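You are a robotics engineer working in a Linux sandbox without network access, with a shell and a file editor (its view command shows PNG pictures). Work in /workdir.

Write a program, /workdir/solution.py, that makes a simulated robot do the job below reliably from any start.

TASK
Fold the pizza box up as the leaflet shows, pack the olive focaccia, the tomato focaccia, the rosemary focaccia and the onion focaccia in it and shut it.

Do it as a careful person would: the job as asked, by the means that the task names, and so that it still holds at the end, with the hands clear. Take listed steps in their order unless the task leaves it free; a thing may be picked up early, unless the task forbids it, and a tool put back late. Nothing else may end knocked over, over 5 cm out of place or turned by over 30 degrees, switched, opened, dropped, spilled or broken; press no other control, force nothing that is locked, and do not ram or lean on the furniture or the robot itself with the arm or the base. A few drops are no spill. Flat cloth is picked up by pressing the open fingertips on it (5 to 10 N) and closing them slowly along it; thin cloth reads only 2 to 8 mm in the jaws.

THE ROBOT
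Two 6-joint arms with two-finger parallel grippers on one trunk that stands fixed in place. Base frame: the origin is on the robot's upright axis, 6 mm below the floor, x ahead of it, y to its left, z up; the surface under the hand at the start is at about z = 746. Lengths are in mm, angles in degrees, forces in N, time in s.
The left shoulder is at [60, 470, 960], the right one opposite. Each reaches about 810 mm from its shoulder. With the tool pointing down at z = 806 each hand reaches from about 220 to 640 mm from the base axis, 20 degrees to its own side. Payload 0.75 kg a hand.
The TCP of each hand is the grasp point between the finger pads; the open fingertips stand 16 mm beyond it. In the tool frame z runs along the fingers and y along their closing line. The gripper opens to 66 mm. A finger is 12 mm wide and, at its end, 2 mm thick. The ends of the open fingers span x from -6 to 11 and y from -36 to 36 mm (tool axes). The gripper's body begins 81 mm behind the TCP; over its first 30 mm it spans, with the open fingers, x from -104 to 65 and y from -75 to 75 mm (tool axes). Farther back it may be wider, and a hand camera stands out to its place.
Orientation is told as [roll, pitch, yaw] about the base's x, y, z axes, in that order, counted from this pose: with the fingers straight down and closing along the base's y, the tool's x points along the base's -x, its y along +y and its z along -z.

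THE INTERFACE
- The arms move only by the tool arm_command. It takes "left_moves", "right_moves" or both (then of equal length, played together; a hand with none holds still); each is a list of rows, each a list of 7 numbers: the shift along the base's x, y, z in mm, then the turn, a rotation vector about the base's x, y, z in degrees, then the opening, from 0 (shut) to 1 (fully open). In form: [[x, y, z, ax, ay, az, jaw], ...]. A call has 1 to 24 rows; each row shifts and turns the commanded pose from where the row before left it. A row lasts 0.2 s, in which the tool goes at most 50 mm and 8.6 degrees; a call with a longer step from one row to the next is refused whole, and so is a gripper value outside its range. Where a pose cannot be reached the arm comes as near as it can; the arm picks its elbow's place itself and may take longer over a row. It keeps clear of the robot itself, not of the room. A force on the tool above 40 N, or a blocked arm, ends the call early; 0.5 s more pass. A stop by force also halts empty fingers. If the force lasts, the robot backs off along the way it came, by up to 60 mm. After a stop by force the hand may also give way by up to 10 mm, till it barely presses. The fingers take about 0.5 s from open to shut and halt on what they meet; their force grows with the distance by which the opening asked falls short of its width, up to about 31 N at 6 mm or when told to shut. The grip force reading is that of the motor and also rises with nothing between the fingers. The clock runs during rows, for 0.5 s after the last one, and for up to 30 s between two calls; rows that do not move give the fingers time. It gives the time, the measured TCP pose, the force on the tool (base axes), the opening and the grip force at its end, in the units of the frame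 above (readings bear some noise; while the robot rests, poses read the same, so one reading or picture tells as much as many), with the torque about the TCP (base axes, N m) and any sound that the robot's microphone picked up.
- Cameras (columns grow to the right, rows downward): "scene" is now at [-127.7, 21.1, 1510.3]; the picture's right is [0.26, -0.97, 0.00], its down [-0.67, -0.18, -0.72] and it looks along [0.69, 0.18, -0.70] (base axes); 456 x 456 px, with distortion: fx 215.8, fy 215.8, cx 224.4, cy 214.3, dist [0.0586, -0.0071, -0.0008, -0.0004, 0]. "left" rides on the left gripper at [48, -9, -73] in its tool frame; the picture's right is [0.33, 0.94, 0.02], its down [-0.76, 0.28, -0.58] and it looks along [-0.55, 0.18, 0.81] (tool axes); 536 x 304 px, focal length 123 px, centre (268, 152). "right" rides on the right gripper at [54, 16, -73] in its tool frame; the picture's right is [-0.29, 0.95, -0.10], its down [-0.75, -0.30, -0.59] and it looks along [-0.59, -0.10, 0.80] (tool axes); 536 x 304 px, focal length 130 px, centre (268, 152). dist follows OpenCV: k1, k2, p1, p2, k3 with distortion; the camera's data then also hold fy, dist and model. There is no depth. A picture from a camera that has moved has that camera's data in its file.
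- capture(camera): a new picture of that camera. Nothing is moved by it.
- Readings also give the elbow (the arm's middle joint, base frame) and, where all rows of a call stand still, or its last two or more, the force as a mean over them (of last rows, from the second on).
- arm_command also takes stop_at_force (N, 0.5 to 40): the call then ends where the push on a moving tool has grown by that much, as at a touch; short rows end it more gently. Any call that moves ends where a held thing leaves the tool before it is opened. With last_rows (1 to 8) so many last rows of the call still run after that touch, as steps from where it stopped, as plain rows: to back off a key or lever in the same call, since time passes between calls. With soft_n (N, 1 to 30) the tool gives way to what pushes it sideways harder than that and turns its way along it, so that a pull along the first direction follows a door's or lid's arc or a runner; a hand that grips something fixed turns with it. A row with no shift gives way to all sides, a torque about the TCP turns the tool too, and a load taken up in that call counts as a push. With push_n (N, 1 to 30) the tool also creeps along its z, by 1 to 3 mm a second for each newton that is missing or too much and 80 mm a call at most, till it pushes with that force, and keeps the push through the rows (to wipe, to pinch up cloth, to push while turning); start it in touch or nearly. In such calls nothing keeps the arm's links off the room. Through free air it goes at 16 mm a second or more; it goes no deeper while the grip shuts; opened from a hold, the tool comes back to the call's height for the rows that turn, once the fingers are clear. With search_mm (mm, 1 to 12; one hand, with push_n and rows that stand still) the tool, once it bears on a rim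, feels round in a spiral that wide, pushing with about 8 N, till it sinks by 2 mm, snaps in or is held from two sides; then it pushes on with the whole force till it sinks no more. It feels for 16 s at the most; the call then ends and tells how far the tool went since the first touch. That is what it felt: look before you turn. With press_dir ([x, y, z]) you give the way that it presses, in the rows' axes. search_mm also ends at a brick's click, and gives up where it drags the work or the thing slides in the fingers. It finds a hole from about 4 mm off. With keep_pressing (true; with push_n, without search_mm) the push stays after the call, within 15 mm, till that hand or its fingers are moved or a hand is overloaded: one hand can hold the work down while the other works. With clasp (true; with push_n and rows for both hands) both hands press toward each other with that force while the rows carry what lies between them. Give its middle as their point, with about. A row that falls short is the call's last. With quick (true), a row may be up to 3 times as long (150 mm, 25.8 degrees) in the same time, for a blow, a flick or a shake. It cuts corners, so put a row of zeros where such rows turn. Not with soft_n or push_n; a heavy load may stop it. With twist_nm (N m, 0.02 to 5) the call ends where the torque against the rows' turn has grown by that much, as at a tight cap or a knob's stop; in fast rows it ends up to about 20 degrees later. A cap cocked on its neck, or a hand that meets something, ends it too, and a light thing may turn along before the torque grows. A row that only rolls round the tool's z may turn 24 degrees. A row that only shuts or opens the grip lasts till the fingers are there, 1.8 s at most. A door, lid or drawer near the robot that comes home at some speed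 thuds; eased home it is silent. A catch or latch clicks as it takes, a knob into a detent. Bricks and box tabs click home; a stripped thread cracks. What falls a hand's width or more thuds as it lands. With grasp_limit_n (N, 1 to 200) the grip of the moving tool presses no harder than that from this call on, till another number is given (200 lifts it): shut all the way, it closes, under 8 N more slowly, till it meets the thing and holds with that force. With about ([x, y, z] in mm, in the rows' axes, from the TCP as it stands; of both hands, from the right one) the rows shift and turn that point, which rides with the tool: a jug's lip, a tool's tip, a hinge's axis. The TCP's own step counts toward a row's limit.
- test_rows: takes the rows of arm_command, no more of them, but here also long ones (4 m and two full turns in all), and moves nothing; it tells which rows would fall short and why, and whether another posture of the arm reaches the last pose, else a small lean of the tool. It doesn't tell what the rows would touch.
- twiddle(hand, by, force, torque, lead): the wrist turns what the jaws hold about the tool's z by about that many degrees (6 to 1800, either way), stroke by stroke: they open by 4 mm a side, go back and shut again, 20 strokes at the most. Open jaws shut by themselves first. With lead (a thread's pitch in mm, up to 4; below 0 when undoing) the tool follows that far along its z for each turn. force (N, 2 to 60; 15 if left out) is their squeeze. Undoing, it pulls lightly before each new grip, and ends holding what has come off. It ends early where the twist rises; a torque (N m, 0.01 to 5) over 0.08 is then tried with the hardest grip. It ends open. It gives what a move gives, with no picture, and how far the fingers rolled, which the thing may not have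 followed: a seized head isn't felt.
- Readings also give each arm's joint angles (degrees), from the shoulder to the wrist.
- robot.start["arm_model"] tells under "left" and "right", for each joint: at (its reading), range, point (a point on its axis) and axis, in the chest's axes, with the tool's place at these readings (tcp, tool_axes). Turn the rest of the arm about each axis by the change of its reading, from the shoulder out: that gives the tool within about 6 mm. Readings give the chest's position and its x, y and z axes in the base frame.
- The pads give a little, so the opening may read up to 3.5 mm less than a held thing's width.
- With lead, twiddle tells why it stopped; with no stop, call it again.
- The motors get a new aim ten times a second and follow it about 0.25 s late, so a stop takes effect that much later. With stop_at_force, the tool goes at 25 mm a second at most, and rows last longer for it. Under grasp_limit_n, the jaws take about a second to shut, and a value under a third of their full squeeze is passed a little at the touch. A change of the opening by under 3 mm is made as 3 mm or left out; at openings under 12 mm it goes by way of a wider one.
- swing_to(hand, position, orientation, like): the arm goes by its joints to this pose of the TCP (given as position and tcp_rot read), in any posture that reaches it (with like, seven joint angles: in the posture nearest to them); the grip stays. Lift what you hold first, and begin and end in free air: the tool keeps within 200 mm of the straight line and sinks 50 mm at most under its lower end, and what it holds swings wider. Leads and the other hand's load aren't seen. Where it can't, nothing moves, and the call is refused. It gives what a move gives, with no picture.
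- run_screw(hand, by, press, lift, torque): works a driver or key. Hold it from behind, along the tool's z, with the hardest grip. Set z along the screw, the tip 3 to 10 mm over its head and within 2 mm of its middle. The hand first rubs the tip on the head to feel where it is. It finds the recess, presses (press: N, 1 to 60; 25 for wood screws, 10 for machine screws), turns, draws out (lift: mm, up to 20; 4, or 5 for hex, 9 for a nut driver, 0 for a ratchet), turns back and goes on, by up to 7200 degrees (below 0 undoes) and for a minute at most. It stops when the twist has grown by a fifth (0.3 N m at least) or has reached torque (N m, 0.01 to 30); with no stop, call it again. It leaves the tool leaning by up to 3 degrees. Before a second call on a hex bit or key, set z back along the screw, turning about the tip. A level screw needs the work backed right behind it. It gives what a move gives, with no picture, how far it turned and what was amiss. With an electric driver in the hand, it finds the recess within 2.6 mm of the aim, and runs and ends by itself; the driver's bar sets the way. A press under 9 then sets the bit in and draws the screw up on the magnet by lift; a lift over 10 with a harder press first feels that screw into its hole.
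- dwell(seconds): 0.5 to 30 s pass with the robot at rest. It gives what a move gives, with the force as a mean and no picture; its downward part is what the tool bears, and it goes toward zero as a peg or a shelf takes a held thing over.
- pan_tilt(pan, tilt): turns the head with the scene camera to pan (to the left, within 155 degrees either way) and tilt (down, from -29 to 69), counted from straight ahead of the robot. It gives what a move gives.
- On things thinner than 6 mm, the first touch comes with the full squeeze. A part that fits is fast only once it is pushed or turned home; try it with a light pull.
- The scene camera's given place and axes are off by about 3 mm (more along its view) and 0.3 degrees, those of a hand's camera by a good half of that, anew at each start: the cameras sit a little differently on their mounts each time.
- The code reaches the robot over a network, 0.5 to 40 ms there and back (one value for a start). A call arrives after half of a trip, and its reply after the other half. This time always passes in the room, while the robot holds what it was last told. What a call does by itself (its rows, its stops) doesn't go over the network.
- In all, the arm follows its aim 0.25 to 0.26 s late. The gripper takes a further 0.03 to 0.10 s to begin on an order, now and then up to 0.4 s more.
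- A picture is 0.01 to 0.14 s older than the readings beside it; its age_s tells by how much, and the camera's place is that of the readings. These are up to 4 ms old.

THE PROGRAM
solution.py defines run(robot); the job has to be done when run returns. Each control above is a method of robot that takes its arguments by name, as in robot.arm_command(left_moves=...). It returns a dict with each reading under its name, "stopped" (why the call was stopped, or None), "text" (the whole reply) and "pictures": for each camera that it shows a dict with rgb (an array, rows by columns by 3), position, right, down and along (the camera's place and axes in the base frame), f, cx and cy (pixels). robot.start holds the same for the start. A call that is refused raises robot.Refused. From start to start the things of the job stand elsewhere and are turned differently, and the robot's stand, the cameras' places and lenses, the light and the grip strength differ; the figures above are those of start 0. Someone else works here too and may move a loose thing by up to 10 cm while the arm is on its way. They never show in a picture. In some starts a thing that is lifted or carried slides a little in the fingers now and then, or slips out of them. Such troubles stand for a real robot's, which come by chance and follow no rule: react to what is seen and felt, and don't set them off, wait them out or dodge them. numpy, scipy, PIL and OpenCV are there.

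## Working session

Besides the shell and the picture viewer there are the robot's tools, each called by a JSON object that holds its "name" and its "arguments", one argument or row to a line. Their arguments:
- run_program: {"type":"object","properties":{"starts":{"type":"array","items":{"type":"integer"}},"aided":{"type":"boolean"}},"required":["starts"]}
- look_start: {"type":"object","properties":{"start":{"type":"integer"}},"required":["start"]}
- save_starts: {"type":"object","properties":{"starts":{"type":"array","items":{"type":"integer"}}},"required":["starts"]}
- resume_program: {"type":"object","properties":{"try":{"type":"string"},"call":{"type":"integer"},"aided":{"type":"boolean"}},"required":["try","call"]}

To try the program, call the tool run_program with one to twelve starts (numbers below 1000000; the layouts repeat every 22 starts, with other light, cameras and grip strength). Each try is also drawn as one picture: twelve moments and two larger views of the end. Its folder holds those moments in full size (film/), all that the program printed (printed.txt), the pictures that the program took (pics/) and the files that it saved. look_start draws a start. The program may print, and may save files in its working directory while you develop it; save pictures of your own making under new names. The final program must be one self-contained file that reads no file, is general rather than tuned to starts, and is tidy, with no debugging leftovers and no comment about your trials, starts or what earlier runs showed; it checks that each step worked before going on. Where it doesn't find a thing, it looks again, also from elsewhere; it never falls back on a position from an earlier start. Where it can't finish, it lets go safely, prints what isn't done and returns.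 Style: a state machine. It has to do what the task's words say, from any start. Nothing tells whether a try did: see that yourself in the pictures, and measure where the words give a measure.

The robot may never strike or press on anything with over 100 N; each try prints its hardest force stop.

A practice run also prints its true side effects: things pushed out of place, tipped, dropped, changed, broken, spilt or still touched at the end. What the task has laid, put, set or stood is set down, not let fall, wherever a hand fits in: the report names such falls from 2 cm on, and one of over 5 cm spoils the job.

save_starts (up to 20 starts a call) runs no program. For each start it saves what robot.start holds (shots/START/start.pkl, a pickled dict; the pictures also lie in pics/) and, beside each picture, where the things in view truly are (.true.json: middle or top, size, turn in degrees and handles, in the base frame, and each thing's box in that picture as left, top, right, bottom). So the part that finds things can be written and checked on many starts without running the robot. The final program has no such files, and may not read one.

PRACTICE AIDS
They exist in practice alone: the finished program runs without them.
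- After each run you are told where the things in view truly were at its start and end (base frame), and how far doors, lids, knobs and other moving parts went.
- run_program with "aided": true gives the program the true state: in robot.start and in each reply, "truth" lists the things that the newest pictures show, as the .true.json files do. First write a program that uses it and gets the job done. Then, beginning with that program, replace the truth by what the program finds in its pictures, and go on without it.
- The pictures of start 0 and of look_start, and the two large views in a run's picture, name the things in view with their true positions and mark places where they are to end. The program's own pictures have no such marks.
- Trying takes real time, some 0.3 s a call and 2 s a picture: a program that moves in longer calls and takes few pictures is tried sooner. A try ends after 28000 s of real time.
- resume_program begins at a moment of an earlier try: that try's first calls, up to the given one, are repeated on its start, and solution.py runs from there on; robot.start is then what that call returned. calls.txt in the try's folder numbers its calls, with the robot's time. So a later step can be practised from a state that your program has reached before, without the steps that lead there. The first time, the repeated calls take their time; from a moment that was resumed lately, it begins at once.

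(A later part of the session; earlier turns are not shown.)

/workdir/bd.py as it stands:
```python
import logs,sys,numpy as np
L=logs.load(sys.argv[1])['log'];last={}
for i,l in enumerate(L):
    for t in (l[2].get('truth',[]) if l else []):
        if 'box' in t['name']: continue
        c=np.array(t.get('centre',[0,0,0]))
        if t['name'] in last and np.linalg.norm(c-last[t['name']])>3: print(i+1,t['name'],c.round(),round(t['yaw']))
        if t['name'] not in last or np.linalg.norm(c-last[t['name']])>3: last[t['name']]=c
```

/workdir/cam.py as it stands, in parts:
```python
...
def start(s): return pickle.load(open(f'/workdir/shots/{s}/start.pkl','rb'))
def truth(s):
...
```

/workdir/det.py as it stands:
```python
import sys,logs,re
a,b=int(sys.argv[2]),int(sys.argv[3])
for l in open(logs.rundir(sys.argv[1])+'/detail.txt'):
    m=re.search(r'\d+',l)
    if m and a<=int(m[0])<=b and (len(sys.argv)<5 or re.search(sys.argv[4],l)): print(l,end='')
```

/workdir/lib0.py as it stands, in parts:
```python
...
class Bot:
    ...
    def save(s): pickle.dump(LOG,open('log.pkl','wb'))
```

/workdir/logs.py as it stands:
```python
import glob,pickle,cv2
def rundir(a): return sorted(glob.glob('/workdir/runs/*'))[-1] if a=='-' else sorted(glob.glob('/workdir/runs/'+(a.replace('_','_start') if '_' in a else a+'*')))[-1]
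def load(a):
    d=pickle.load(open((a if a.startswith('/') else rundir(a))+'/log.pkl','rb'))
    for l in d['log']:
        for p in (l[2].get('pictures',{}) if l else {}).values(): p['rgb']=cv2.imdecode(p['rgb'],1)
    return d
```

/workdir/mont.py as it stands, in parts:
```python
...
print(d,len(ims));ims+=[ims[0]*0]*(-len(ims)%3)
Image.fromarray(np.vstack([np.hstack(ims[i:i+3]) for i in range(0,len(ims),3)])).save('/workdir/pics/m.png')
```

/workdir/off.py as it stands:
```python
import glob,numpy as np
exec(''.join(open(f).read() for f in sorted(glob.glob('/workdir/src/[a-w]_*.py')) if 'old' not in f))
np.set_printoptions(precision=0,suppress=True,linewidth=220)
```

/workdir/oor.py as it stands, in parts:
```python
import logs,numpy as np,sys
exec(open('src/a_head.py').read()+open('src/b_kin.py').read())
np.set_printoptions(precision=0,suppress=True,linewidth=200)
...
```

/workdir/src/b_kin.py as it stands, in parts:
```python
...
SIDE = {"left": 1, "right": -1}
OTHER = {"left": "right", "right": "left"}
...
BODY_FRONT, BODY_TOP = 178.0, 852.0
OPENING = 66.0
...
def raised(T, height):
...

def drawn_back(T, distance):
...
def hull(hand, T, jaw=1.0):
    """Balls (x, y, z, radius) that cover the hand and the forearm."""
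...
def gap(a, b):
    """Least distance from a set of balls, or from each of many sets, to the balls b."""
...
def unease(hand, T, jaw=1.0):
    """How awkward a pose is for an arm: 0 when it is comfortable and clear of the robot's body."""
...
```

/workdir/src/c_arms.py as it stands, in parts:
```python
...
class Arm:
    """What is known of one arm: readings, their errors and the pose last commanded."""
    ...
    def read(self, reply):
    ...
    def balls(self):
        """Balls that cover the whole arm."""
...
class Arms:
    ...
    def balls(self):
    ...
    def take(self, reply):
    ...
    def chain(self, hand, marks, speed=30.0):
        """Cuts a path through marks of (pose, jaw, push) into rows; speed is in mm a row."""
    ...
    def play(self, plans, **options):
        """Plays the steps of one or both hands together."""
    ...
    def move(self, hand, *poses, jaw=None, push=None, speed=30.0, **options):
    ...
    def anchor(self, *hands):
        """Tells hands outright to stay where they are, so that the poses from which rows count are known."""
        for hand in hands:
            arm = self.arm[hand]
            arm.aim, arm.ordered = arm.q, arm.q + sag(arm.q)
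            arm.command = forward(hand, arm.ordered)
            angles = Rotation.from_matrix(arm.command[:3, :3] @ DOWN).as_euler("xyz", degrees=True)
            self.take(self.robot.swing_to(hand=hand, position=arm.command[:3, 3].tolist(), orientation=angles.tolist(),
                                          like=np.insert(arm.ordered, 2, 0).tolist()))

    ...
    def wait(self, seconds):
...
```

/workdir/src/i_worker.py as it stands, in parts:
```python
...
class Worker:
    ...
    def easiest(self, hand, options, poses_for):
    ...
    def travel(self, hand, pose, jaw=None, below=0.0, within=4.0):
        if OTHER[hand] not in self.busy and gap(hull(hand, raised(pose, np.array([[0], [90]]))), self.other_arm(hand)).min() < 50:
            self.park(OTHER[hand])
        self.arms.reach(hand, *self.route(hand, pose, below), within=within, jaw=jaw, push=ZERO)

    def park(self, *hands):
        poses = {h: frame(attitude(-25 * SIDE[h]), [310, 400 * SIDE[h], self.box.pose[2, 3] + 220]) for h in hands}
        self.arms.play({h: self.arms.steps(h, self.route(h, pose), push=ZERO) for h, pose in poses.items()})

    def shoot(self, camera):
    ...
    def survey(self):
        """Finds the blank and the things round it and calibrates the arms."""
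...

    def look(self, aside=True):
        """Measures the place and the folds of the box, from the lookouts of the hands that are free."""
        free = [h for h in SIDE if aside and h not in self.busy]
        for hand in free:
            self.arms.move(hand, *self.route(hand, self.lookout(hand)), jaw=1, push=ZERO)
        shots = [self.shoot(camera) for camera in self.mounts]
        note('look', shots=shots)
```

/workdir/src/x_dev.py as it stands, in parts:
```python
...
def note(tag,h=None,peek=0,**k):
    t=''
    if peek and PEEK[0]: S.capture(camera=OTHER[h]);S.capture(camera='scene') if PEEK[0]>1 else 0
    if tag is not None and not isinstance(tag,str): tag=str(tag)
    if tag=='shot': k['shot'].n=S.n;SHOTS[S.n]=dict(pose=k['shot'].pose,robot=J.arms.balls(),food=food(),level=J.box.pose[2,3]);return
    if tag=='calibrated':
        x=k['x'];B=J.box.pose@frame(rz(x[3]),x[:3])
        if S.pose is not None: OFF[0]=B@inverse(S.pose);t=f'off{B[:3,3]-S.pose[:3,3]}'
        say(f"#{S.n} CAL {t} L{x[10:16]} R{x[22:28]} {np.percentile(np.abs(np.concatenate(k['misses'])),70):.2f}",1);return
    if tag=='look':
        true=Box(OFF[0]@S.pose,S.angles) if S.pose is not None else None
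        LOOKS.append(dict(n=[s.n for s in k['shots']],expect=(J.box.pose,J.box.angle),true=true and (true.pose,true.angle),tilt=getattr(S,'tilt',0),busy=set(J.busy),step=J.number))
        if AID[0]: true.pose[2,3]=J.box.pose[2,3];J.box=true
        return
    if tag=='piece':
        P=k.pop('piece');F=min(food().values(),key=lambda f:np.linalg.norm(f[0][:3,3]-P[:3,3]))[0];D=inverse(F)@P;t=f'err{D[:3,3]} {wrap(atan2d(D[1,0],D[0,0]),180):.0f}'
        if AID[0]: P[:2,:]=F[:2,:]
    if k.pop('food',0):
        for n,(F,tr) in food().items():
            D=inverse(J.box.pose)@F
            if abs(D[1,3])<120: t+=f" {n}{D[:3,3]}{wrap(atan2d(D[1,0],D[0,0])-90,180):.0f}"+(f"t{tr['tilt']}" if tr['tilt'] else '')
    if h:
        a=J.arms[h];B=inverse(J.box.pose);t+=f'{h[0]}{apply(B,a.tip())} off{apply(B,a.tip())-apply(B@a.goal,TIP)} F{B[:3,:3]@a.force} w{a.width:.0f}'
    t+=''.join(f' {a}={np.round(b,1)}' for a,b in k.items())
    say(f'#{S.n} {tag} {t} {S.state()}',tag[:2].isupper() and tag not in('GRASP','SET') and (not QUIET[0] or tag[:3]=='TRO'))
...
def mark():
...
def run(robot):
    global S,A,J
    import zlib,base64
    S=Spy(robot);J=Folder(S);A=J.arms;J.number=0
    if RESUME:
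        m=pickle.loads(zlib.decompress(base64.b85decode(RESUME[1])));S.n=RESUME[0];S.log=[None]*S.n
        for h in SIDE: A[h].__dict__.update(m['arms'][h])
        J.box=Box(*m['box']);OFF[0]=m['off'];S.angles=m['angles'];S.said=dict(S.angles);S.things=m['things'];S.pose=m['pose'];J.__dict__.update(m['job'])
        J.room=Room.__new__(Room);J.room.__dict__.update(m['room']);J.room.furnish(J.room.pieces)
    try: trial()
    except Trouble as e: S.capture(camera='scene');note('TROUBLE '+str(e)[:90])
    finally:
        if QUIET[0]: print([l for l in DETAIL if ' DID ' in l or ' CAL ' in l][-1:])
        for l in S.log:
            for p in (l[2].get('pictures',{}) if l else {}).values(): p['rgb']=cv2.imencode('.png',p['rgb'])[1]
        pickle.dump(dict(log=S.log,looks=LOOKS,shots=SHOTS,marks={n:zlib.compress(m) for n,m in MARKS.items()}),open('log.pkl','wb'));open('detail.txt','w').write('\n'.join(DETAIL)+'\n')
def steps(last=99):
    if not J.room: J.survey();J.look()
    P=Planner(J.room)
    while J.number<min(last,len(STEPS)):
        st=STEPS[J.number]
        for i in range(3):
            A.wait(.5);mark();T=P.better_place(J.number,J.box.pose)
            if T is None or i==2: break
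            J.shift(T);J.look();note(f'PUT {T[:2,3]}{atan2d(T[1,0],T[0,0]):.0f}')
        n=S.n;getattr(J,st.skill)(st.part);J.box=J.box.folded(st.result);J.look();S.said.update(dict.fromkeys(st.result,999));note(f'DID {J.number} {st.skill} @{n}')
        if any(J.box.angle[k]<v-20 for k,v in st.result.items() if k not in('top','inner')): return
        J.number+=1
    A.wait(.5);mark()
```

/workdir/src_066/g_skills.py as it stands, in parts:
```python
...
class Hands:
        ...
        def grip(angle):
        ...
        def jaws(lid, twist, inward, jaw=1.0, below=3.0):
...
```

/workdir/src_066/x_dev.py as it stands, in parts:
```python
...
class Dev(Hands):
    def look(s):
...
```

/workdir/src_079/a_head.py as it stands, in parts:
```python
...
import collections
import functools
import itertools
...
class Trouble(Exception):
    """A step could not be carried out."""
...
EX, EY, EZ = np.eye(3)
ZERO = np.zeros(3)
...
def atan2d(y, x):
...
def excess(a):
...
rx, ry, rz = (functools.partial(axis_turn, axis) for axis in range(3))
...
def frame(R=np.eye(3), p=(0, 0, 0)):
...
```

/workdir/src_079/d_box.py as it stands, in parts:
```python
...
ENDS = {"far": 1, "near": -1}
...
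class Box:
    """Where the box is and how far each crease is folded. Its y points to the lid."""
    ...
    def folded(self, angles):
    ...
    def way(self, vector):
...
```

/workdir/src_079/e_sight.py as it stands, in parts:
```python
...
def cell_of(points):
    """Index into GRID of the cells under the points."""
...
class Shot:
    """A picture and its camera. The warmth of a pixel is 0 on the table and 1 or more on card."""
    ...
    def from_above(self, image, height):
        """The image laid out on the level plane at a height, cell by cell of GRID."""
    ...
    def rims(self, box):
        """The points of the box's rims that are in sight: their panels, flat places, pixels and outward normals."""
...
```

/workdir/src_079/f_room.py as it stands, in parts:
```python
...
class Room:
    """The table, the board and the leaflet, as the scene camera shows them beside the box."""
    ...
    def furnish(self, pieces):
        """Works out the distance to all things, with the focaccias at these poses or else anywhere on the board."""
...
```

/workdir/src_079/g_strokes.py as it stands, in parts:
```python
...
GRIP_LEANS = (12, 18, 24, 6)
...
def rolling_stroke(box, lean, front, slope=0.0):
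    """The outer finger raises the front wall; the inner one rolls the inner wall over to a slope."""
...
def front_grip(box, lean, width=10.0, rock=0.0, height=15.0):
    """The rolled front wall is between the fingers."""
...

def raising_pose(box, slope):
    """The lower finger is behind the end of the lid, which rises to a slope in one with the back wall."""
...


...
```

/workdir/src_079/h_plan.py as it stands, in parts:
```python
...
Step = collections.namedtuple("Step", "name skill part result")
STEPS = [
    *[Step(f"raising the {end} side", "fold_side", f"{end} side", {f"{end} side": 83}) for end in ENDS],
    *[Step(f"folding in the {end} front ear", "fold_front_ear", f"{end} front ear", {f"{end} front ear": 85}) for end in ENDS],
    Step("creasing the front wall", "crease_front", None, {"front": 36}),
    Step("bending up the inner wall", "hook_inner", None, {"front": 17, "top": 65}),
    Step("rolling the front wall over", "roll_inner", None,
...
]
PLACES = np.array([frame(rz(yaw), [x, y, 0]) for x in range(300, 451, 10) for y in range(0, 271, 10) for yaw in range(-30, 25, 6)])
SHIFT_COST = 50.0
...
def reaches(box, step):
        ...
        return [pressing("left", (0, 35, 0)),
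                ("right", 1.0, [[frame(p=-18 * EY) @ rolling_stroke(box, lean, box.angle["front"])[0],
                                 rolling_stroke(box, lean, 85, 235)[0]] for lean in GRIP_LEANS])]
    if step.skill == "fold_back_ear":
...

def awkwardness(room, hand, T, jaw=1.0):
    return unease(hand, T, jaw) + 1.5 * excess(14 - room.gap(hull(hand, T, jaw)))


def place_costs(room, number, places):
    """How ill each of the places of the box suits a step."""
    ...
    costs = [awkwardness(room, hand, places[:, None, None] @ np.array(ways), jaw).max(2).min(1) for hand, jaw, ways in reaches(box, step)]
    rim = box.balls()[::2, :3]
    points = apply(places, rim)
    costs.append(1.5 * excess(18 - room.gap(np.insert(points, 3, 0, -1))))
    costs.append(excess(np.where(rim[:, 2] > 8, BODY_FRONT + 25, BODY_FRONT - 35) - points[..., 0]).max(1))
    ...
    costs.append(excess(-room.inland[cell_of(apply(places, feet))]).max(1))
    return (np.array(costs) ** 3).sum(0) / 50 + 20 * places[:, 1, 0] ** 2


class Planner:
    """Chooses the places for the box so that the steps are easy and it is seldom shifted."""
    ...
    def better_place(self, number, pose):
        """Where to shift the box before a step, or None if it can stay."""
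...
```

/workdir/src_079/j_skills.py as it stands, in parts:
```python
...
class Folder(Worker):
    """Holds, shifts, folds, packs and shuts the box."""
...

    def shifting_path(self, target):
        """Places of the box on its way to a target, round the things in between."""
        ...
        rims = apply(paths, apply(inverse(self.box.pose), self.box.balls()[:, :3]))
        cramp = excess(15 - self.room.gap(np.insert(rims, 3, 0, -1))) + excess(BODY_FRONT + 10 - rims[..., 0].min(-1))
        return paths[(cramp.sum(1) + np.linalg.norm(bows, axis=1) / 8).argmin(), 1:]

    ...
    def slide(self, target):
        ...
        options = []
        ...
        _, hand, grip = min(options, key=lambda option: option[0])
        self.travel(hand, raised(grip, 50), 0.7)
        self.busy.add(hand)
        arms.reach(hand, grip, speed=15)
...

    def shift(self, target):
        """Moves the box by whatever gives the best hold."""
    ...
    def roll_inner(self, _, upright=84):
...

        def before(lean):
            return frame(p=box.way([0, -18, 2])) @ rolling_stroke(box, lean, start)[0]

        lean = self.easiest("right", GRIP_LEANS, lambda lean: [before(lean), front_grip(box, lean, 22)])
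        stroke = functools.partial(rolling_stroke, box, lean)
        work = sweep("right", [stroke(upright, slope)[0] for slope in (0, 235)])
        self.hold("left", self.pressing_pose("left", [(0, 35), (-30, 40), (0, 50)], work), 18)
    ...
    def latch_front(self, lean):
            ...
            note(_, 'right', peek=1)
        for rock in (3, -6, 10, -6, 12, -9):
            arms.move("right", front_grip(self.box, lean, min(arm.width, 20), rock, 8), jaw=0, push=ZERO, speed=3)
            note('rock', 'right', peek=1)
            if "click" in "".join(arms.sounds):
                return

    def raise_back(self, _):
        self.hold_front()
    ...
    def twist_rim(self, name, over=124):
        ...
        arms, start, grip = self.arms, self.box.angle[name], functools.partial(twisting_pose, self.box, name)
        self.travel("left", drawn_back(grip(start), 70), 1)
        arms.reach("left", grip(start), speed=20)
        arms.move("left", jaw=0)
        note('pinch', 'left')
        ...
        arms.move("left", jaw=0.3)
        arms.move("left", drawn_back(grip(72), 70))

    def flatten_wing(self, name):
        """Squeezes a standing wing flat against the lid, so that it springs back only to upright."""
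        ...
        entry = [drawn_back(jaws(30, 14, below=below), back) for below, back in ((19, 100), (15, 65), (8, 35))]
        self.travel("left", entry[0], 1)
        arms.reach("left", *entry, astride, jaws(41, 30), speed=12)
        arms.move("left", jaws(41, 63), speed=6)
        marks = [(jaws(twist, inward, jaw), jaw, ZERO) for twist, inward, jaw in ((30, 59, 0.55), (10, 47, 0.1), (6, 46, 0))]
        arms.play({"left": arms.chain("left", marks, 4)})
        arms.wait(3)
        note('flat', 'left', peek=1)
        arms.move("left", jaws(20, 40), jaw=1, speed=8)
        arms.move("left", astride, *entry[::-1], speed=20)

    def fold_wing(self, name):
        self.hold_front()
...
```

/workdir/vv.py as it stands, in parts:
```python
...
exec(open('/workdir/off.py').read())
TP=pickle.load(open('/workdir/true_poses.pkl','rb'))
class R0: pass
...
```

```bash
cd /workdir && python3 bd.py 081_0 | head; cat runs/081_start0/calls.txt | sed -n 303,308p | cut -c1-200; ls runs/081_start0; cat > t.py <<'E'
exec(open('off.py').read())
import logs
L=logs.load('081_0')['log']
n,kw,o,last,pose,ang=L[304];p=np.array(L[303][3]['right_position'])
for r in kw['right_moves']:
    p=p+r[:3];print(p,end='')
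print({k:v for k,v in o.items() if k not in('truth','pictures')})
E
python3 t.py; grep -l "pushed out" runs/*/printed.txt | head; for r in runs/07[0-9]* runs/08*; do [ -f $r/log.pkl ] && (python3 bd.py /workdir/$r 2>/dev/null | grep -v focacc | sed "s|^|$r |" | head -2); done
```

```text
120 olive focaccia [ 365. -213.  770.] 15
120 tomato focaccia [ 390. -146.  770.] 74
120 rosemary focaccia [ 462. -133.  770.] -58
120 onion focaccia [ 449. -247.  770.] -103
305 serving board [ 413. -175.  753.] 170
303 621.0 s capture
304 622.1 s dwell
305 626.3 s arm_command
306 628.0 s arm_command
307 628.8 s arm_command
308 634.6 s arm_command
calls.txt
detail.txt
film
film.png
log.pkl
pics
printed.txt
solution.py
[380.  41. 961.][379.  41. 961.][379.  41. 961.][368.  38. 953.][361.  36. 939.][355.  33. 927.][352.  28. 915.][351.  22. 903.][352.  13. 891.][355.   3. 879.][359. -11. 865.][363. -27. 850.][366. -47. 834.][366. -47. 834.][366. -47. 834.][366. -47. 834.]{'stopped': None, 't': 626.3, 'left_position': [301.9, 348.0, 993.7], 'left_tcp_rot': [-23.7, -11.6, 14.4], 'left_force': [1.9, 0.0, -0.1], 'left_mean force': [1.74, -0.69, 0.92], 'left_torque': [0.0, 0.06, -0.02], 'left_grip_width': 65.8, 'left_grip_force': 0.1, 'left_joint angles': [15.9, -29.5, 0.0, 134.5, 18.3, 54.4, 19.8], 'left_elbow': [-32.0, 495.8, 1250.0], 'right_position': [364.6, -45.8, 832.1], 'right_tcp_rot': [46.9, -6.6, -0.2], 'right_force': [1.6, 2.6, -1.9], 'right_mean force': [2.25, 2.55, -1.76], 'right_torque': [0.01, 0.03, 0.02], 'right_grip_width': 0.0, 'right_grip_force': 24.2, 'right_joint angles': [44.0, 29.8, 0.0, 108.3, 85.9, 28.1, -33.7], 'right_elbow': [203.8, -330.9, 1191.0], "right joints allow a turn about the tool's z of": [210.0, -140.0], 'chest position': [-0.1, 0.0, 959.9], 'chest axes':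 [[1.0, 0.0, 0.0], [0.0, 1.0, 0.0], [0.0, 0.0, 1.0]], 'head pan, tilt': [14.9, 44.1]}
runs/081_start0 305 serving board [ 413. -175.  753.] 170
```

```bash
cd /workdir && python3 det.py 081_4 300 341 | cut -c1-150; python3 lg.py 081_4 378 386 | cut -c1-170;  python3 det.py 081_2 296 306 | cut -c1-150
```

```text
#301 held l[5 33 4] off[1 -0 1] F[-2 4 18] w0 [388 59]y-4
#306 [-2 -4 2] r[-12 -88 45] off[-2 4 2] F[2 0 -5] w66 [388 58]y-4 front=41
#307 [-1 -3 2] r[-12 -85 56] off[-2 -1 -3] F[0 -2 -2] w66 [388 58]y-4 tilt1 front=56
#308 [0 -1 2] r[-12 -74 63] off[-2 -3 -4] F[-2 -6 -1] w66 [388 58]y-4 ffe=93 front=84 top=65
#309 [1 -0 0] r[-16 -76 57] off[-6 2 -1] F[-0 -2 1] w45 [388 58]y-4 ffe=103 front=92 top=61
#310 [0 -2 1] r[-11 -71 52] off[-1 1 -1] F[-1 -4 -2] w43 [388 58]y-4 ffe=99 front=90
#311 [-0 -2 2] r[-11 -70 46] off[-1 -0 -2] F[-1 -4 4] w40 [388 58]y-4 ffe=102 fs=86 front=88 inner=4 ns=87 top=79
#312 [1 -0 3] r[-11 -72 40] off[-1 -4 -4] F[-1 -3 6] w40 [388 58]y-4 ffe=99 fs=92 front=87 inner=6 ns=91 top=96
#313 [0 -1 2] r[-9 -74 59] off[1 2 3] F[-1 -4 2] w45 [388 58]y-4 ffe=96 fs=86 front=91 inner=2 ns=86 top=65
#314 [0 -0 1] r[-14 -69 46] off[-4 1 -2] F[-1 -5 3] w42 [388 58]y-4 fs=87 front=89 inner=3 ns=87 top=78
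#315 [1 1 2] r[-14 -71 37] off[-4 -3 -5] F[-2 -3 6] w39 [388 58]y-4 ffe=94 fs=91 inner=11 ns=91 top=97
#316 [2 1 3] r[-13 -69 32] off[-3 -1 -3] F[-2 -3 8] w39 [388 58]y-4 inner=20
!! 317 stopped in row 2 (right hand) the held thing left the tool; the commanded pose is now the measured one
!! 318 stopped (right hand) the held thing left the tool; the commanded pose is now the measured one
#320 [2 1 4] r[-12 -69 26] off[-2 -0 -3] F[-2 -1 6] w35 [388 58]y-4 ffe=91 inner=33 top=98
!! 321 stopped in row 2 (right hand) the held thing left the tool; the commanded pose is now the measured one
#324 [1 -1 5] r[-11 -71 24] off[-1 1 -1] F[4 6 3] w28 [389 60]y-4 ffe=90 inner=46
#325 [1 2 -2] r[-11 -70 15] off[-1 -1 2] F[-3 -7 9] w28 [389 60]y-4 inner=53
#326 [2 3 -3] r[-11 -70 8] off[-1 -1 0] F[-2 -6 8] w28 [389 60]y-4 inner=57
#327 rock r[-11 -72 8] off[-1 1 0] F[3 4 -1] w24 [389 60]y-4 inner=62 top=97
#328 rock r[-11 -72 11] off[-1 1 3] F[-3 -9 2] w25 [389 60]y-4 fs=90 inner=65 ns=90 top=94
#329 rock r[-11 -73 14] off[-1 0 6] F[0 -1 6] w21 [389 60]y-4 inner=68 top=93
#330 rock r[-10 -72 12] off[-0 1 4] F[-5 -10 5] w23 [389 60]y-4 front=90 inner=72 top=89
#331 rock r[-11 -74 15] off[-1 -1 7] F[-2 -5 9] w18 [389 60]y-3 front=89 inner=78 top=86
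#332 rock r[-10 -74 11] off[-0 0 3] F[-6 -12 5] w22 [389 60]y-3 ffe=92 fs=89 front=91 inner=84 ns=89 top=80
#341 DID 6 roll_inner @293 [388 60]y-4 ffe=90 fs=88 front=90 inner=108 nfe=88 ns=88 top=70
378 arm L8 [4 278 23]r[-46 1 1]F[-0 1 2]w66 rF[1 3 1] [387 55 763] inner=106 top=74 nfe=88 front=90 ns=88 ffe=90 fs=88 nbe=96 back=17 lid=-1 fbe=94
379 arm L1 [4 278 24]r[-46 2 1]F[-2 -1 0]w66 rF[2 3 1] [387 55 763]
380 arm L1 [6 279 24]r[-46 1 1]F[-1 1 -1]w66 rF[2 4 0] [387 55 763]
381 arm lF[-2 1 -1] R5 [-6 -80 12]r[-2 -12 -1]F[-3 -6 10]w8 [389 55 746] inner=104 top=76 back=5 lid=4
382 arm L24 [-3 18 224]r[-16 2 0]F[-3 5 -2]w66 rF[-2 -5 10] [389 56 748] inner=101 top=79 back=88 lid=11 flap=2
383 arm L1 [-2 3 222]r[-16 2 0]F[-3 5 -1]w66 rF[-2 -4 10] [389 56 748] back=91 lid=13
384 dwe lF[-3 4 -1] rF[-2 -5 9] [389 56 748]
385 arm L22 [2 263 202]r[-46 1 1]F[-1 1 -2]w66 rF[-2 -4 9] [389 56 746] back=40 lid=0
386 arm L12 [21 176 239]r[-27 -12 4]F[1 1 -1]w66 rF[-2 -4 10] [389 56 746]
#297 [-0 -2 6] r[-14 -69 27] off[-4 -0 -2] F[2 5 1] w34 [378 15]y-2 ffe=90 inner=32 nfe=91
#298 [2 0 3] r[-14 -71 26] off[-4 1 1] F[-4 -3 7] w28 [378 15]y-2 inner=40
#299 [2 3 -4] r[-10 -71 16] off[0 -2 3] F[-4 -6 8] w29 [379 15]y-2 inner=51
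#300 [2 4 -5] r[-8 -71 11] off[2 -2 3] F[-3 -8 9] w29 [379 15]y-2 front=90 inner=54
#301 rock r[-8 -74 11] off[2 -1 3] F[2 3 0] w22 [379 15]y-2 front=89 inner=62 nfe=90 top=96
#302 rock r[-8 -74 13] off[2 -1 5] F[-3 -8 4] w23 [379 15]y-2 fs=89 front=90 inner=70 ns=89 top=90
#303 rock r[-8 -79 14] off[2 -6 6] F[-2 -4 7] w11 [379 15]y-2 fs=88 inner=109 ns=88 top=70
!! 304 heard click, click
#304 rock r[-8 -81 13] off[2 -3 5] F[-5 -9 7] w9 [379 15]y-2 inner=99 top=81
```

```bash
cd /workdir && cp -r src src_081 && python3 - <<'E'
import re
def sub(f,a,b):
    s=open(f).read();assert s.count(a)==1,(f,a,s.count(a));open(f,'w').write(s.replace(a,b))
P='src/h_plan.py';K='src/j_skills.py'
sub(P,'for x in range(300, 451, 10) for y in range(0, 271, 10) for yaw in range(-30, 25, 6)','for x in range(290, 451, 10) for y in range(0, 281, 14) for yaw in range(-66, 25, 6)')
sub(P,'''                ("right", 1.0, [[frame(p=-18 * EY) @ rolling_stroke(box, lean, box.angle["front"])[0],
                                 rolling_stroke(box, lean, 85, 235)[0]] for lean in GRIP_LEANS])]''','''                ("right", 1.0, [rolling_poses(box, lean) for lean in GRIP_LEANS])]''')
sub(P,'''    return unease(hand, T, jaw) + 1.5 * excess(14 - room.gap(hull(hand, T, jaw)))''','''    return unease(hand, T, jaw) + cramp(room.gap(hull(hand, T, jaw)) + 6)''')
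sub(P,'''def awkwardness(''','''def cramp(distance):
    return 1.5 * excess(20 - distance) + 4 * excess(10 - distance)


def awkwardness(''')
sub(P,'costs.append(1.5 * excess(18 - room.gap(np.insert(points, 3, 0, -1))))','costs.append(cramp(room.gap(np.insert(points, 3, 0, -1))))')
sub(P,'rim = box.balls()[::2, :3]','rim = box.balls()[:, :3]')
sub('src/g_strokes.py','''def raising_pose(''','''def rolling_poses(box, lean):
    """The pose from which the front wall is approached, and some that the hand passes as it rolls it."""
    before = frame(p=box.way([0, -18, 2])) @ rolling_stroke(box, lean, box.angle["front"])[0]
    return [before, *(rolling_stroke(box, lean, 85, slope)[0] for slope in (122, 140, 160, 182, 235)), front_grip(box, lean, 22)]


def raising_pose(''')
sub(K,'''
        def before(lean):
            return frame(p=box.way([0, -18, 2])) @ rolling_stroke(box, lean, start)[0]

        lean = self.easiest("right", GRIP_LEANS, lambda lean: [before(lean), front_grip(box, lean, 22)])
        stroke = functools.partial(rolling_stroke, box, lean)''','''        lean = self.easiest("right", GRIP_LEANS, functools.partial(rolling_poses, box))
        stroke, before = functools.partial(rolling_stroke, box, lean), rolling_poses(box, lean)[0]''')
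s=open(K).read().replace('before(lean)','before');open(K,'w').write(s)
sub(K,'for rock in (3, -6, 10, -6, 12, -9):','for rock in (3, -6, 10, -6, 13, -7) + 6 * (16, -8):')
sub(K,'''            if "click" in "".join(arms.sounds):
                return
''','''            if "click" in "".join(arms.sounds):
                return
        raise Trouble("the tabs did not click into their slots")
''')
sub(K,'''        marks = [(jaws(twist, inward, jaw), jaw, ZERO) for twist, inward, jaw in ((30, 59, 0.55), (10, 47, 0.1), (6, 46, 0))]
        arms.play({"left": arms.chain("left", marks, 4)})
''','''        for twist, inward, jaw in ((33, 60, 0.55), (24, 54, 0.28), (6, 46, 0)):
            arms.move("left", jaws(twist, inward, jaw), jaw=jaw, speed=4)
            note('squeeze', 'left')
''')
sub(K,'''        cramp = excess(15 - self.room.gap(np.insert(rims, 3, 0, -1))) + excess(BODY_FRONT + 10 - rims[..., 0].min(-1))
        return paths[(cramp.sum(1)''','''        costs = cramp(self.room.gap(np.insert(rims, 3, 5, -1))) + excess(BODY_FRONT + 10 - rims[..., 0].min(-1))
        return paths[(costs.sum(1)''')
sub(K,'''        self.travel(hand, raised(grip, 50), 0.7)
''','''        self.park(OTHER[hand])
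        self.travel(hand, raised(grip, 50), 0.7)
''')
sub('src/c_arms.py','''            self.take(self.robot.swing_to(hand=hand, position=arm.command[:3, 3].tolist(), orientation=angles.tolist(),
                                          like=np.insert(arm.ordered, 2, 0).tolist()))''','''            with contextlib.suppress(self.robot.Refused):
                self.take(self.robot.swing_to(hand=hand, position=arm.command[:3, 3].tolist(), orientation=angles.tolist(),
                                              like=np.insert(arm.ordered, 2, 0).tolist()))''')
sub('src/a_head.py','import functools','import contextlib\nimport functools')
E
cat > ed.py <<'E'
def sub(f,a,b):
    f=__import__('glob').glob(f'/workdir/src/{f}_*.py')[0]
    s=open(f).read();assert s.count(a)==1,(f,a,s.count(a));open(f,'w').write(s.replace(a,b))
E
(python3 plan0.py 0 1 2 3 4 5 6 7 8 9 10 > a.txt & python3 plan0.py 11 12 13 14 15 16 17 18 19 20 21 > b.txt; wait; cat a.txt b.txt)
```

```text
0: (330,210,12) 10 (340,126,-54) 21 (360,154,-48) 18 (370,224,18) 8 (310,238,0) 2 0 (320,154,6) 17 8 (380,126,-6) 12 (340,126,-6) 8 8 8 8 (310,112,-66) 15 (390,196,-6) 3 [13s]
1: 2 (410,154,0) 21 (320,126,0) 0 (410,182,6) 3 3 (390,98,0) 0 9 3 3 (330,42,-6) 2 9 8 2 4 (380,56,0) 0 [12s]
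2: (330,168,0) 0 (430,84,-12) 4 4 4 4 (390,0,0) 0 5 0 1 9 0 7 0 6 0 [13s]
3: (330,168,0) 0 (370,70,-60) 9 11 (400,196,12) 4 9 (310,70,0) 0 0 0 (410,98,12) 4 4 4 (330,42,-12) 4 4 4 (380,98,0) 0 [12s]
4: (340,168,0) 1 (430,84,-12) 4 4 4 5 (390,70,0) 0 3 0 1 0 0 0 0 (410,14,-18) 7 8 [13s]
5: (330,168,0) 0 (370,112,-42) 8 8 (420,154,0) 1 0 (380,98,-6) 2 8 4 4 4 (320,70,-12) 5 5 5 7 (380,126,0) 0 [12s]
6: (330,168,0) 0 (350,0,-54) 9 (320,98,0) 0 (420,168,0) 2 0 0 (400,98,0) 8 4 4 4 5 4 4 (360,14,12) 9 5 [12s]
7: 9 (370,168,-36) 25 13 (400,182,12) 4 5 (310,126,0) 0 7 (390,98,0) 3 3 3 3 3 3 (300,70,0) 8 (380,182,0) 0 [13s]
8: (330,168,0) 0 (420,84,-6) 5 5 5 8 3 8 5 5 5 (380,0,0) 0 1 0 4 0 [13s]
9: (330,168,0) 0 (420,112,-12) 4 (390,98,0) 5 9 6 0 7 3 3 3 (380,0,0) 0 5 0 4 0 [16s]
10: (330,168,0) 0 (430,84,-12) 4 4 4 5 (390,0,0) 0 0 0 1 10 0 0 0 6 0 [17s]
11: (330,168,0) 0 (410,56,-12) 5 4 6 8 4 6 4 4 5 (380,0,0) 0 3 0 4 0 [13s]
12: (330,168,0) 0 (410,56,-12) 5 4 6 9 4 6 4 4 6 (380,0,0) 0 0 0 4 0 [12s]
13: 9 (400,126,-24) 6 6 (420,154,0) 1 0 (390,70,0) 0 4 0 1 0 0 0 0 (360,14,6) 5 4 [14s]
14: (330,168,0) 0 (430,84,-12) 4 4 4 5 4 (390,14,0) 0 0 1 8 0 0 0 9 5 [11s]
15: (330,168,0) 0 (400,84,0) 33 (390,84,0) 1 6 9 0 6 0 1 0 (340,56,0) 0 (340,0,-6) 2 2 2 (380,98,0) 0 [12s]
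16: (330,168,0) 0 (430,84,-12) 4 4 4 5 4 (390,70,0) 3 0 1 0 0 0 0 (420,0,-24) 6 8 [12s]
17: 9 (430,84,-12) 4 4 4 4 4 (390,0,0) 0 0 1 9 0 7 0 6 5 [13s]
18: 6 (380,126,-36) 7 7 (440,154,0) 2 0 0 (380,98,-6) 9 4 4 (340,42,-6) 2 2 3 2 5 (380,182,0) 0 [13s]
19: 2 (420,84,-6) 5 5 5 8 8 8 5 5 5 (380,0,0) 0 0 0 4 5 [13s]
20: (330,168,0) 0 (420,84,-6) 2 4 2 7 2 8 5 5 5 (380,14,0) 0 3 0 7 5 [13s]
21: 13 (430,84,-12) 4 4 4 5 (390,14,0) 0 0 0 1 8 0 0 0 9 3 [14s]
```

```bash
cd /workdir && cat > pc.py <<'E'
from cam import *
import time,sys,inspect
src=''.join(open(f).read() for f in sorted(glob.glob('/workdir/src/[a-w]_*.py')))
exec(src.replace("    return (np.array(costs) ** 3)","    global CC;CC=np.array(costs)\n    return (np.array(costs) ** 3)"));np.set_printoptions(precision=0,suppress=True,linewidth=220)
TP=pickle.load(open('/workdir/true_poses.pkl','rb'));ims=[]
for a in sys.argv[1:]:
    s,k=map(int,a.split(','))
    st=start(s);c,y=TP[s];b=Box(frame(rz(np.degrees(y)),c));sh=Shot('scene',st['pictures']['scene'],None,c[2])
    R=Room(sh,b,np.vstack([Arm(h,st).balls() for h in SIDE]))
    R.furnish([frame(rz(t['yaw']),t['centre']) for n,t in truth(s).items() if n.endswith('focaccia') and 'goal' not in n])
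    C=place_costs(R,k,PLACES);i=C.argmin();T=PLACES[i];print(a,T[:2,3],round(atan2d(T[1,0],T[0,0])),CC[:,i])
    im=np.dstack([sh.from_above(sh.rgb[...,j],R.level) for j in range(3)]).astype('uint8').copy()
    for m,col in((R.table,(0,255,0)),(R.board,(255,0,0)),(R.ramp>0,(0,0,255))): cv2.drawContours(im,cv2.findContours(np.uint8(m),0,1)[0],-1,col,1)
    bx=Box(raised(T,c[2]),{n:v for d in STEPS[:k] for n,v in d.result.items()});im[cell_of(bx.balls())]=(255,255,0)
    ims.append(cv2.resize(im[:175,60:330][::-1,::-1],None,fx=2,fy=2))
ims+=[ims[0]*0]*(-len(ims)%3)
Image.fromarray(np.vstack([np.hstack(ims[i:i+3]) for i in range(0,len(ims),3)])).save('pics/m.png')
E
python3 pc.py 15,1 7,1 1,1 0,1 0,2 0,13
```

```text
15,1 [400.  84.] 0 [33.  0.  8.  0.  0.]
7,1 [370. 168.] -36 [17. 22.  3.  0.  0.]
1,1 [410. 154.] 0 [13. 16. 14.  0.  0.]
0,1 [340. 126.] -54 [10. 19. 10.  5.  0.]
0,2 [360. 154.] -48 [ 0. 12.  6. 15.  0.]
0,13 [310. 112.] -66 [11.  4.  7.  8.  0.]
```

View /workdir/pics/m.png

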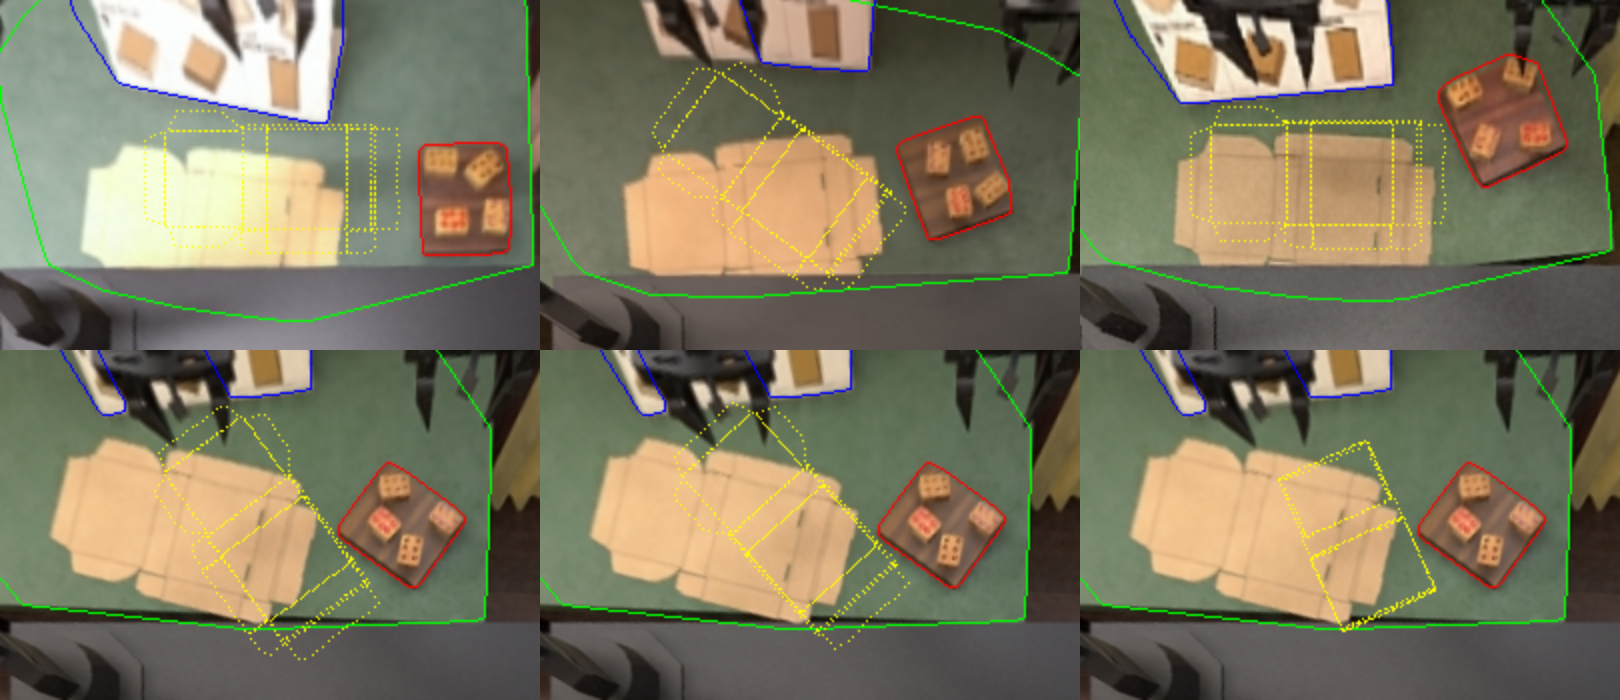

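```bash
cd /workdir && cat > src/m_job.py <<'E'


# ---------------------------------------------------------------- the state machine

State = enum.Enum("State", "SURVEY PLACE WORK CHECK RECOVER GIVE_UP DONE END")
TRIES = 5


class Job(Folder):
    """For each step of the leaflet: places the box, works on it and checks the result before going on."""

    def __init__(self, robot):
        super().__init__(robot)
        self.planner, self.reason = None, ""
        self.number = self.tries = self.shifts = 0

    def on_survey(self):
        self.survey()
        self.planner = Planner(self.room)
        self.look()
        return State.PLACE

    def on_place(self):
        note('mark')
        target = self.planner.better_place(self.number, self.box.pose)
        if target is None or self.shifts >= 2:
            return State.WORK
        self.shifts += 1
        self.shift(target)
        self.look()
        note(f'PUT {target[:2,3]}{atan2d(target[1,0],target[0,0]):.0f}')
        return State.PLACE

    def on_work(self):
        step, self.shifts = STEPS[self.number], 0
        getattr(self, step.skill)(step.part)
        return State.CHECK

    def on_check(self):
        step = STEPS[self.number]
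        self.box = self.box.folded(step.result)
        self.look(step.result)
        note('did')
        for name, least in step.least.items():
            if self.box.angle[name] < least:
                raise Trouble(f"the {name} is folded by only {self.box.angle[name]:.0f} degrees")
        self.number, self.tries = self.number + 1, 0
        return State.PLACE if self.number < len(STEPS) else State.DONE

    def on_recover(self):
        self.withdraw()
        if not self.planner:
            return State.SURVEY
        self.look(STEPS[self.number].result)
        return State.PLACE

    def on_give_up(self):
        with contextlib.suppress(Trouble, self.robot.Refused):
            self.withdraw()
        print(f"Stopped because {self.reason}. Not done: {', '.join(step.name for step in STEPS[self.number:])}.")
        return State.END

    def on_done(self):
        print("The box is folded, holds the four focaccias and is shut.")
        return State.END

    def run(self, state=State.SURVEY):
        while state != State.END:
            try:
                state = getattr(self, "on_" + state.name.lower())()
            except (Trouble, self.robot.Refused) as trouble:
                self.reason, self.tries = str(trouble), self.tries + 1
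                note('TROUBLE ' + self.reason[:90])
                state = State.RECOVER if self.tries < TRIES else State.GIVE_UP


def run(robot):
    Job(robot).run()
E
python3 - <<'E'
from ed import sub
sub('a','import functools','import enum\nimport functools')
s=open('src/h_plan.py').read()
a=s.index('Step = ');b=s.index('PLACES = ')
s=s[:a]+'''Step = collections.namedtuple("Step", "name skill part result least")


def both_ends(name, skill, part, result, least):
    return [Step(name.format(f"{end} {part}"), skill, f"{end} {part}", {f"{end} {part}": result}, {f"{end} {part}": least}) for end in ENDS]


STEPS = [
    *both_ends("raising the {}", "fold_side", "side", 83, 70),
    *both_ends("folding in the {}", "fold_front_ear", "front ear", 86, 74),
    Step("creasing the front wall", "crease_front", None, {"front": 35}, {"front": 26}),
    Step("bending up the inner wall", "hook_inner", None, {"front": 12, "top": 66}, {"top": 50}),
    Step("rolling the front wall over", "roll_inner", None,
         {"front": 90, "top": 85, "inner": 95, **{f"{end} {part}": 90 for end in ENDS for part in ("side", "front ear")}}, {"front": 80}),
    *both_ends("folding in the {}", "fold_back_ear", "back ear", 95, 85),
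    Step("raising the back wall", "raise_back", None, {"back": 40}, {"back": 30}),
    *both_ends("folding in the {}", "fold_wing", "wing", 99, 88),
    Step("folding in the flap", "fold_flap", None, {"flap": 69, "back": 33}, {"flap": 55}),
    Step("packing the focaccias", "pack", None, {}, {}),
    Step("shutting the lid", "shut_lid", None, {"back": 88, "lid": 92, "flap": 87}, {"lid": 82}),
]
'''+s[b:]
open('src/h_plan.py','w').write(s)
sub('i','def look(self, aside=True):','def look(self, changed=(), aside=True):')
sub('j','''    def shifting_path(''','''    def withdraw(self):
        """Takes the load off both hands, opens them and backs them out of the work one after the other."""
        arms = self.arms
        arms.play({h: arms.steps(h, [arms[h].pose], push=ZERO) for h in SIDE}, grasp_limit_n=200)
        for hand in SIDE:
            arm = arms[hand]
            if hand in self.busy:
                self.busy.remove(hand)
                arms.move(hand, jaw=min(1, arm.width / OPENING + 0.25))
                arms.move(hand, drawn_back(arm.goal, 50), raised(drawn_back(arm.goal, 70), 30), speed=8)

    def shifting_path(''')
sub('j','''        self.travel("left", drawn_back(grip(start), 70), 1)
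''','''        self.travel("left", drawn_back(grip(start), 70), 1)
        self.busy.add("left")
''')
sub('j','''        arms.move("left", drawn_back(grip(72), 70))
''','''        arms.move("left", drawn_back(grip(72), 70))
        self.busy.remove("left")
''')
sub('j','''        self.travel("left", entry[0], 1)
''','''        self.travel("left", entry[0], 1)
        self.busy.add("left")
''')
sub('j','''        arms.move("left", astride, *entry[::-1], speed=20)
''','''        arms.move("left", astride, *entry[::-1], speed=20)
        self.busy.remove("left")
''')
import re
s=open('src/j_skills.py').read()
s,n=re.subn(r'self\.travel\((.*)\)\n\s*self\.busy\.add\(.*\)',r'self.approach(\1)',s);print(n);open('src/j_skills.py','w').write(s)
sub('i','''    def park(self''','''    def approach(self, hand, pose, jaw):
        """Brings a hand to where its work begins."""
        self.travel(hand, pose, jaw)
        if not self.busy:
            note('glance', shots=[self.shoot("scene"), self.shoot(hand)])
        self.busy.add(hand)

    def park(self''')
s=open('src/x_dev.py').read()
s=s[:s.index('def steps(')]+'''class Halt(Exception): pass
LAST=[99]
def steps(last=99):
    LAST[0]=last
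    if J.room: J.planner=Planner(J.room)
    try: J.run(State.PLACE if J.room else State.SURVEY)
    except Halt: pass
'''
s=s.replace("J=Folder(S);A=J.arms;J.number=0","J=Job(S);A=J.arms")
s=s.replace("    if tag=='look':\n","""    if tag=='mark':
        A.wait(.5);mark()
        if J.number>=LAST[0]: raise Halt
        return
    if tag=='did': S.said.update(dict.fromkeys(STEPS[J.number].result,999));tag=f'DID {J.number} {STEPS[J.number].skill}'
    if tag in('look','glance'):
""").replace("busy=set(J.busy),step=J.number))","busy=set(J.busy),step=J.number,tag=tag))").replace("if AID[0]: true.pose","if AID[0] and tag=='look': true.pose")
open('src/x_dev.py','w').write(s)
E
./mk.sh <<'E'

def trial():
    global TRIES
    TRIES=3;QUIET[0]=1;steps()
E
```

```text
14
```

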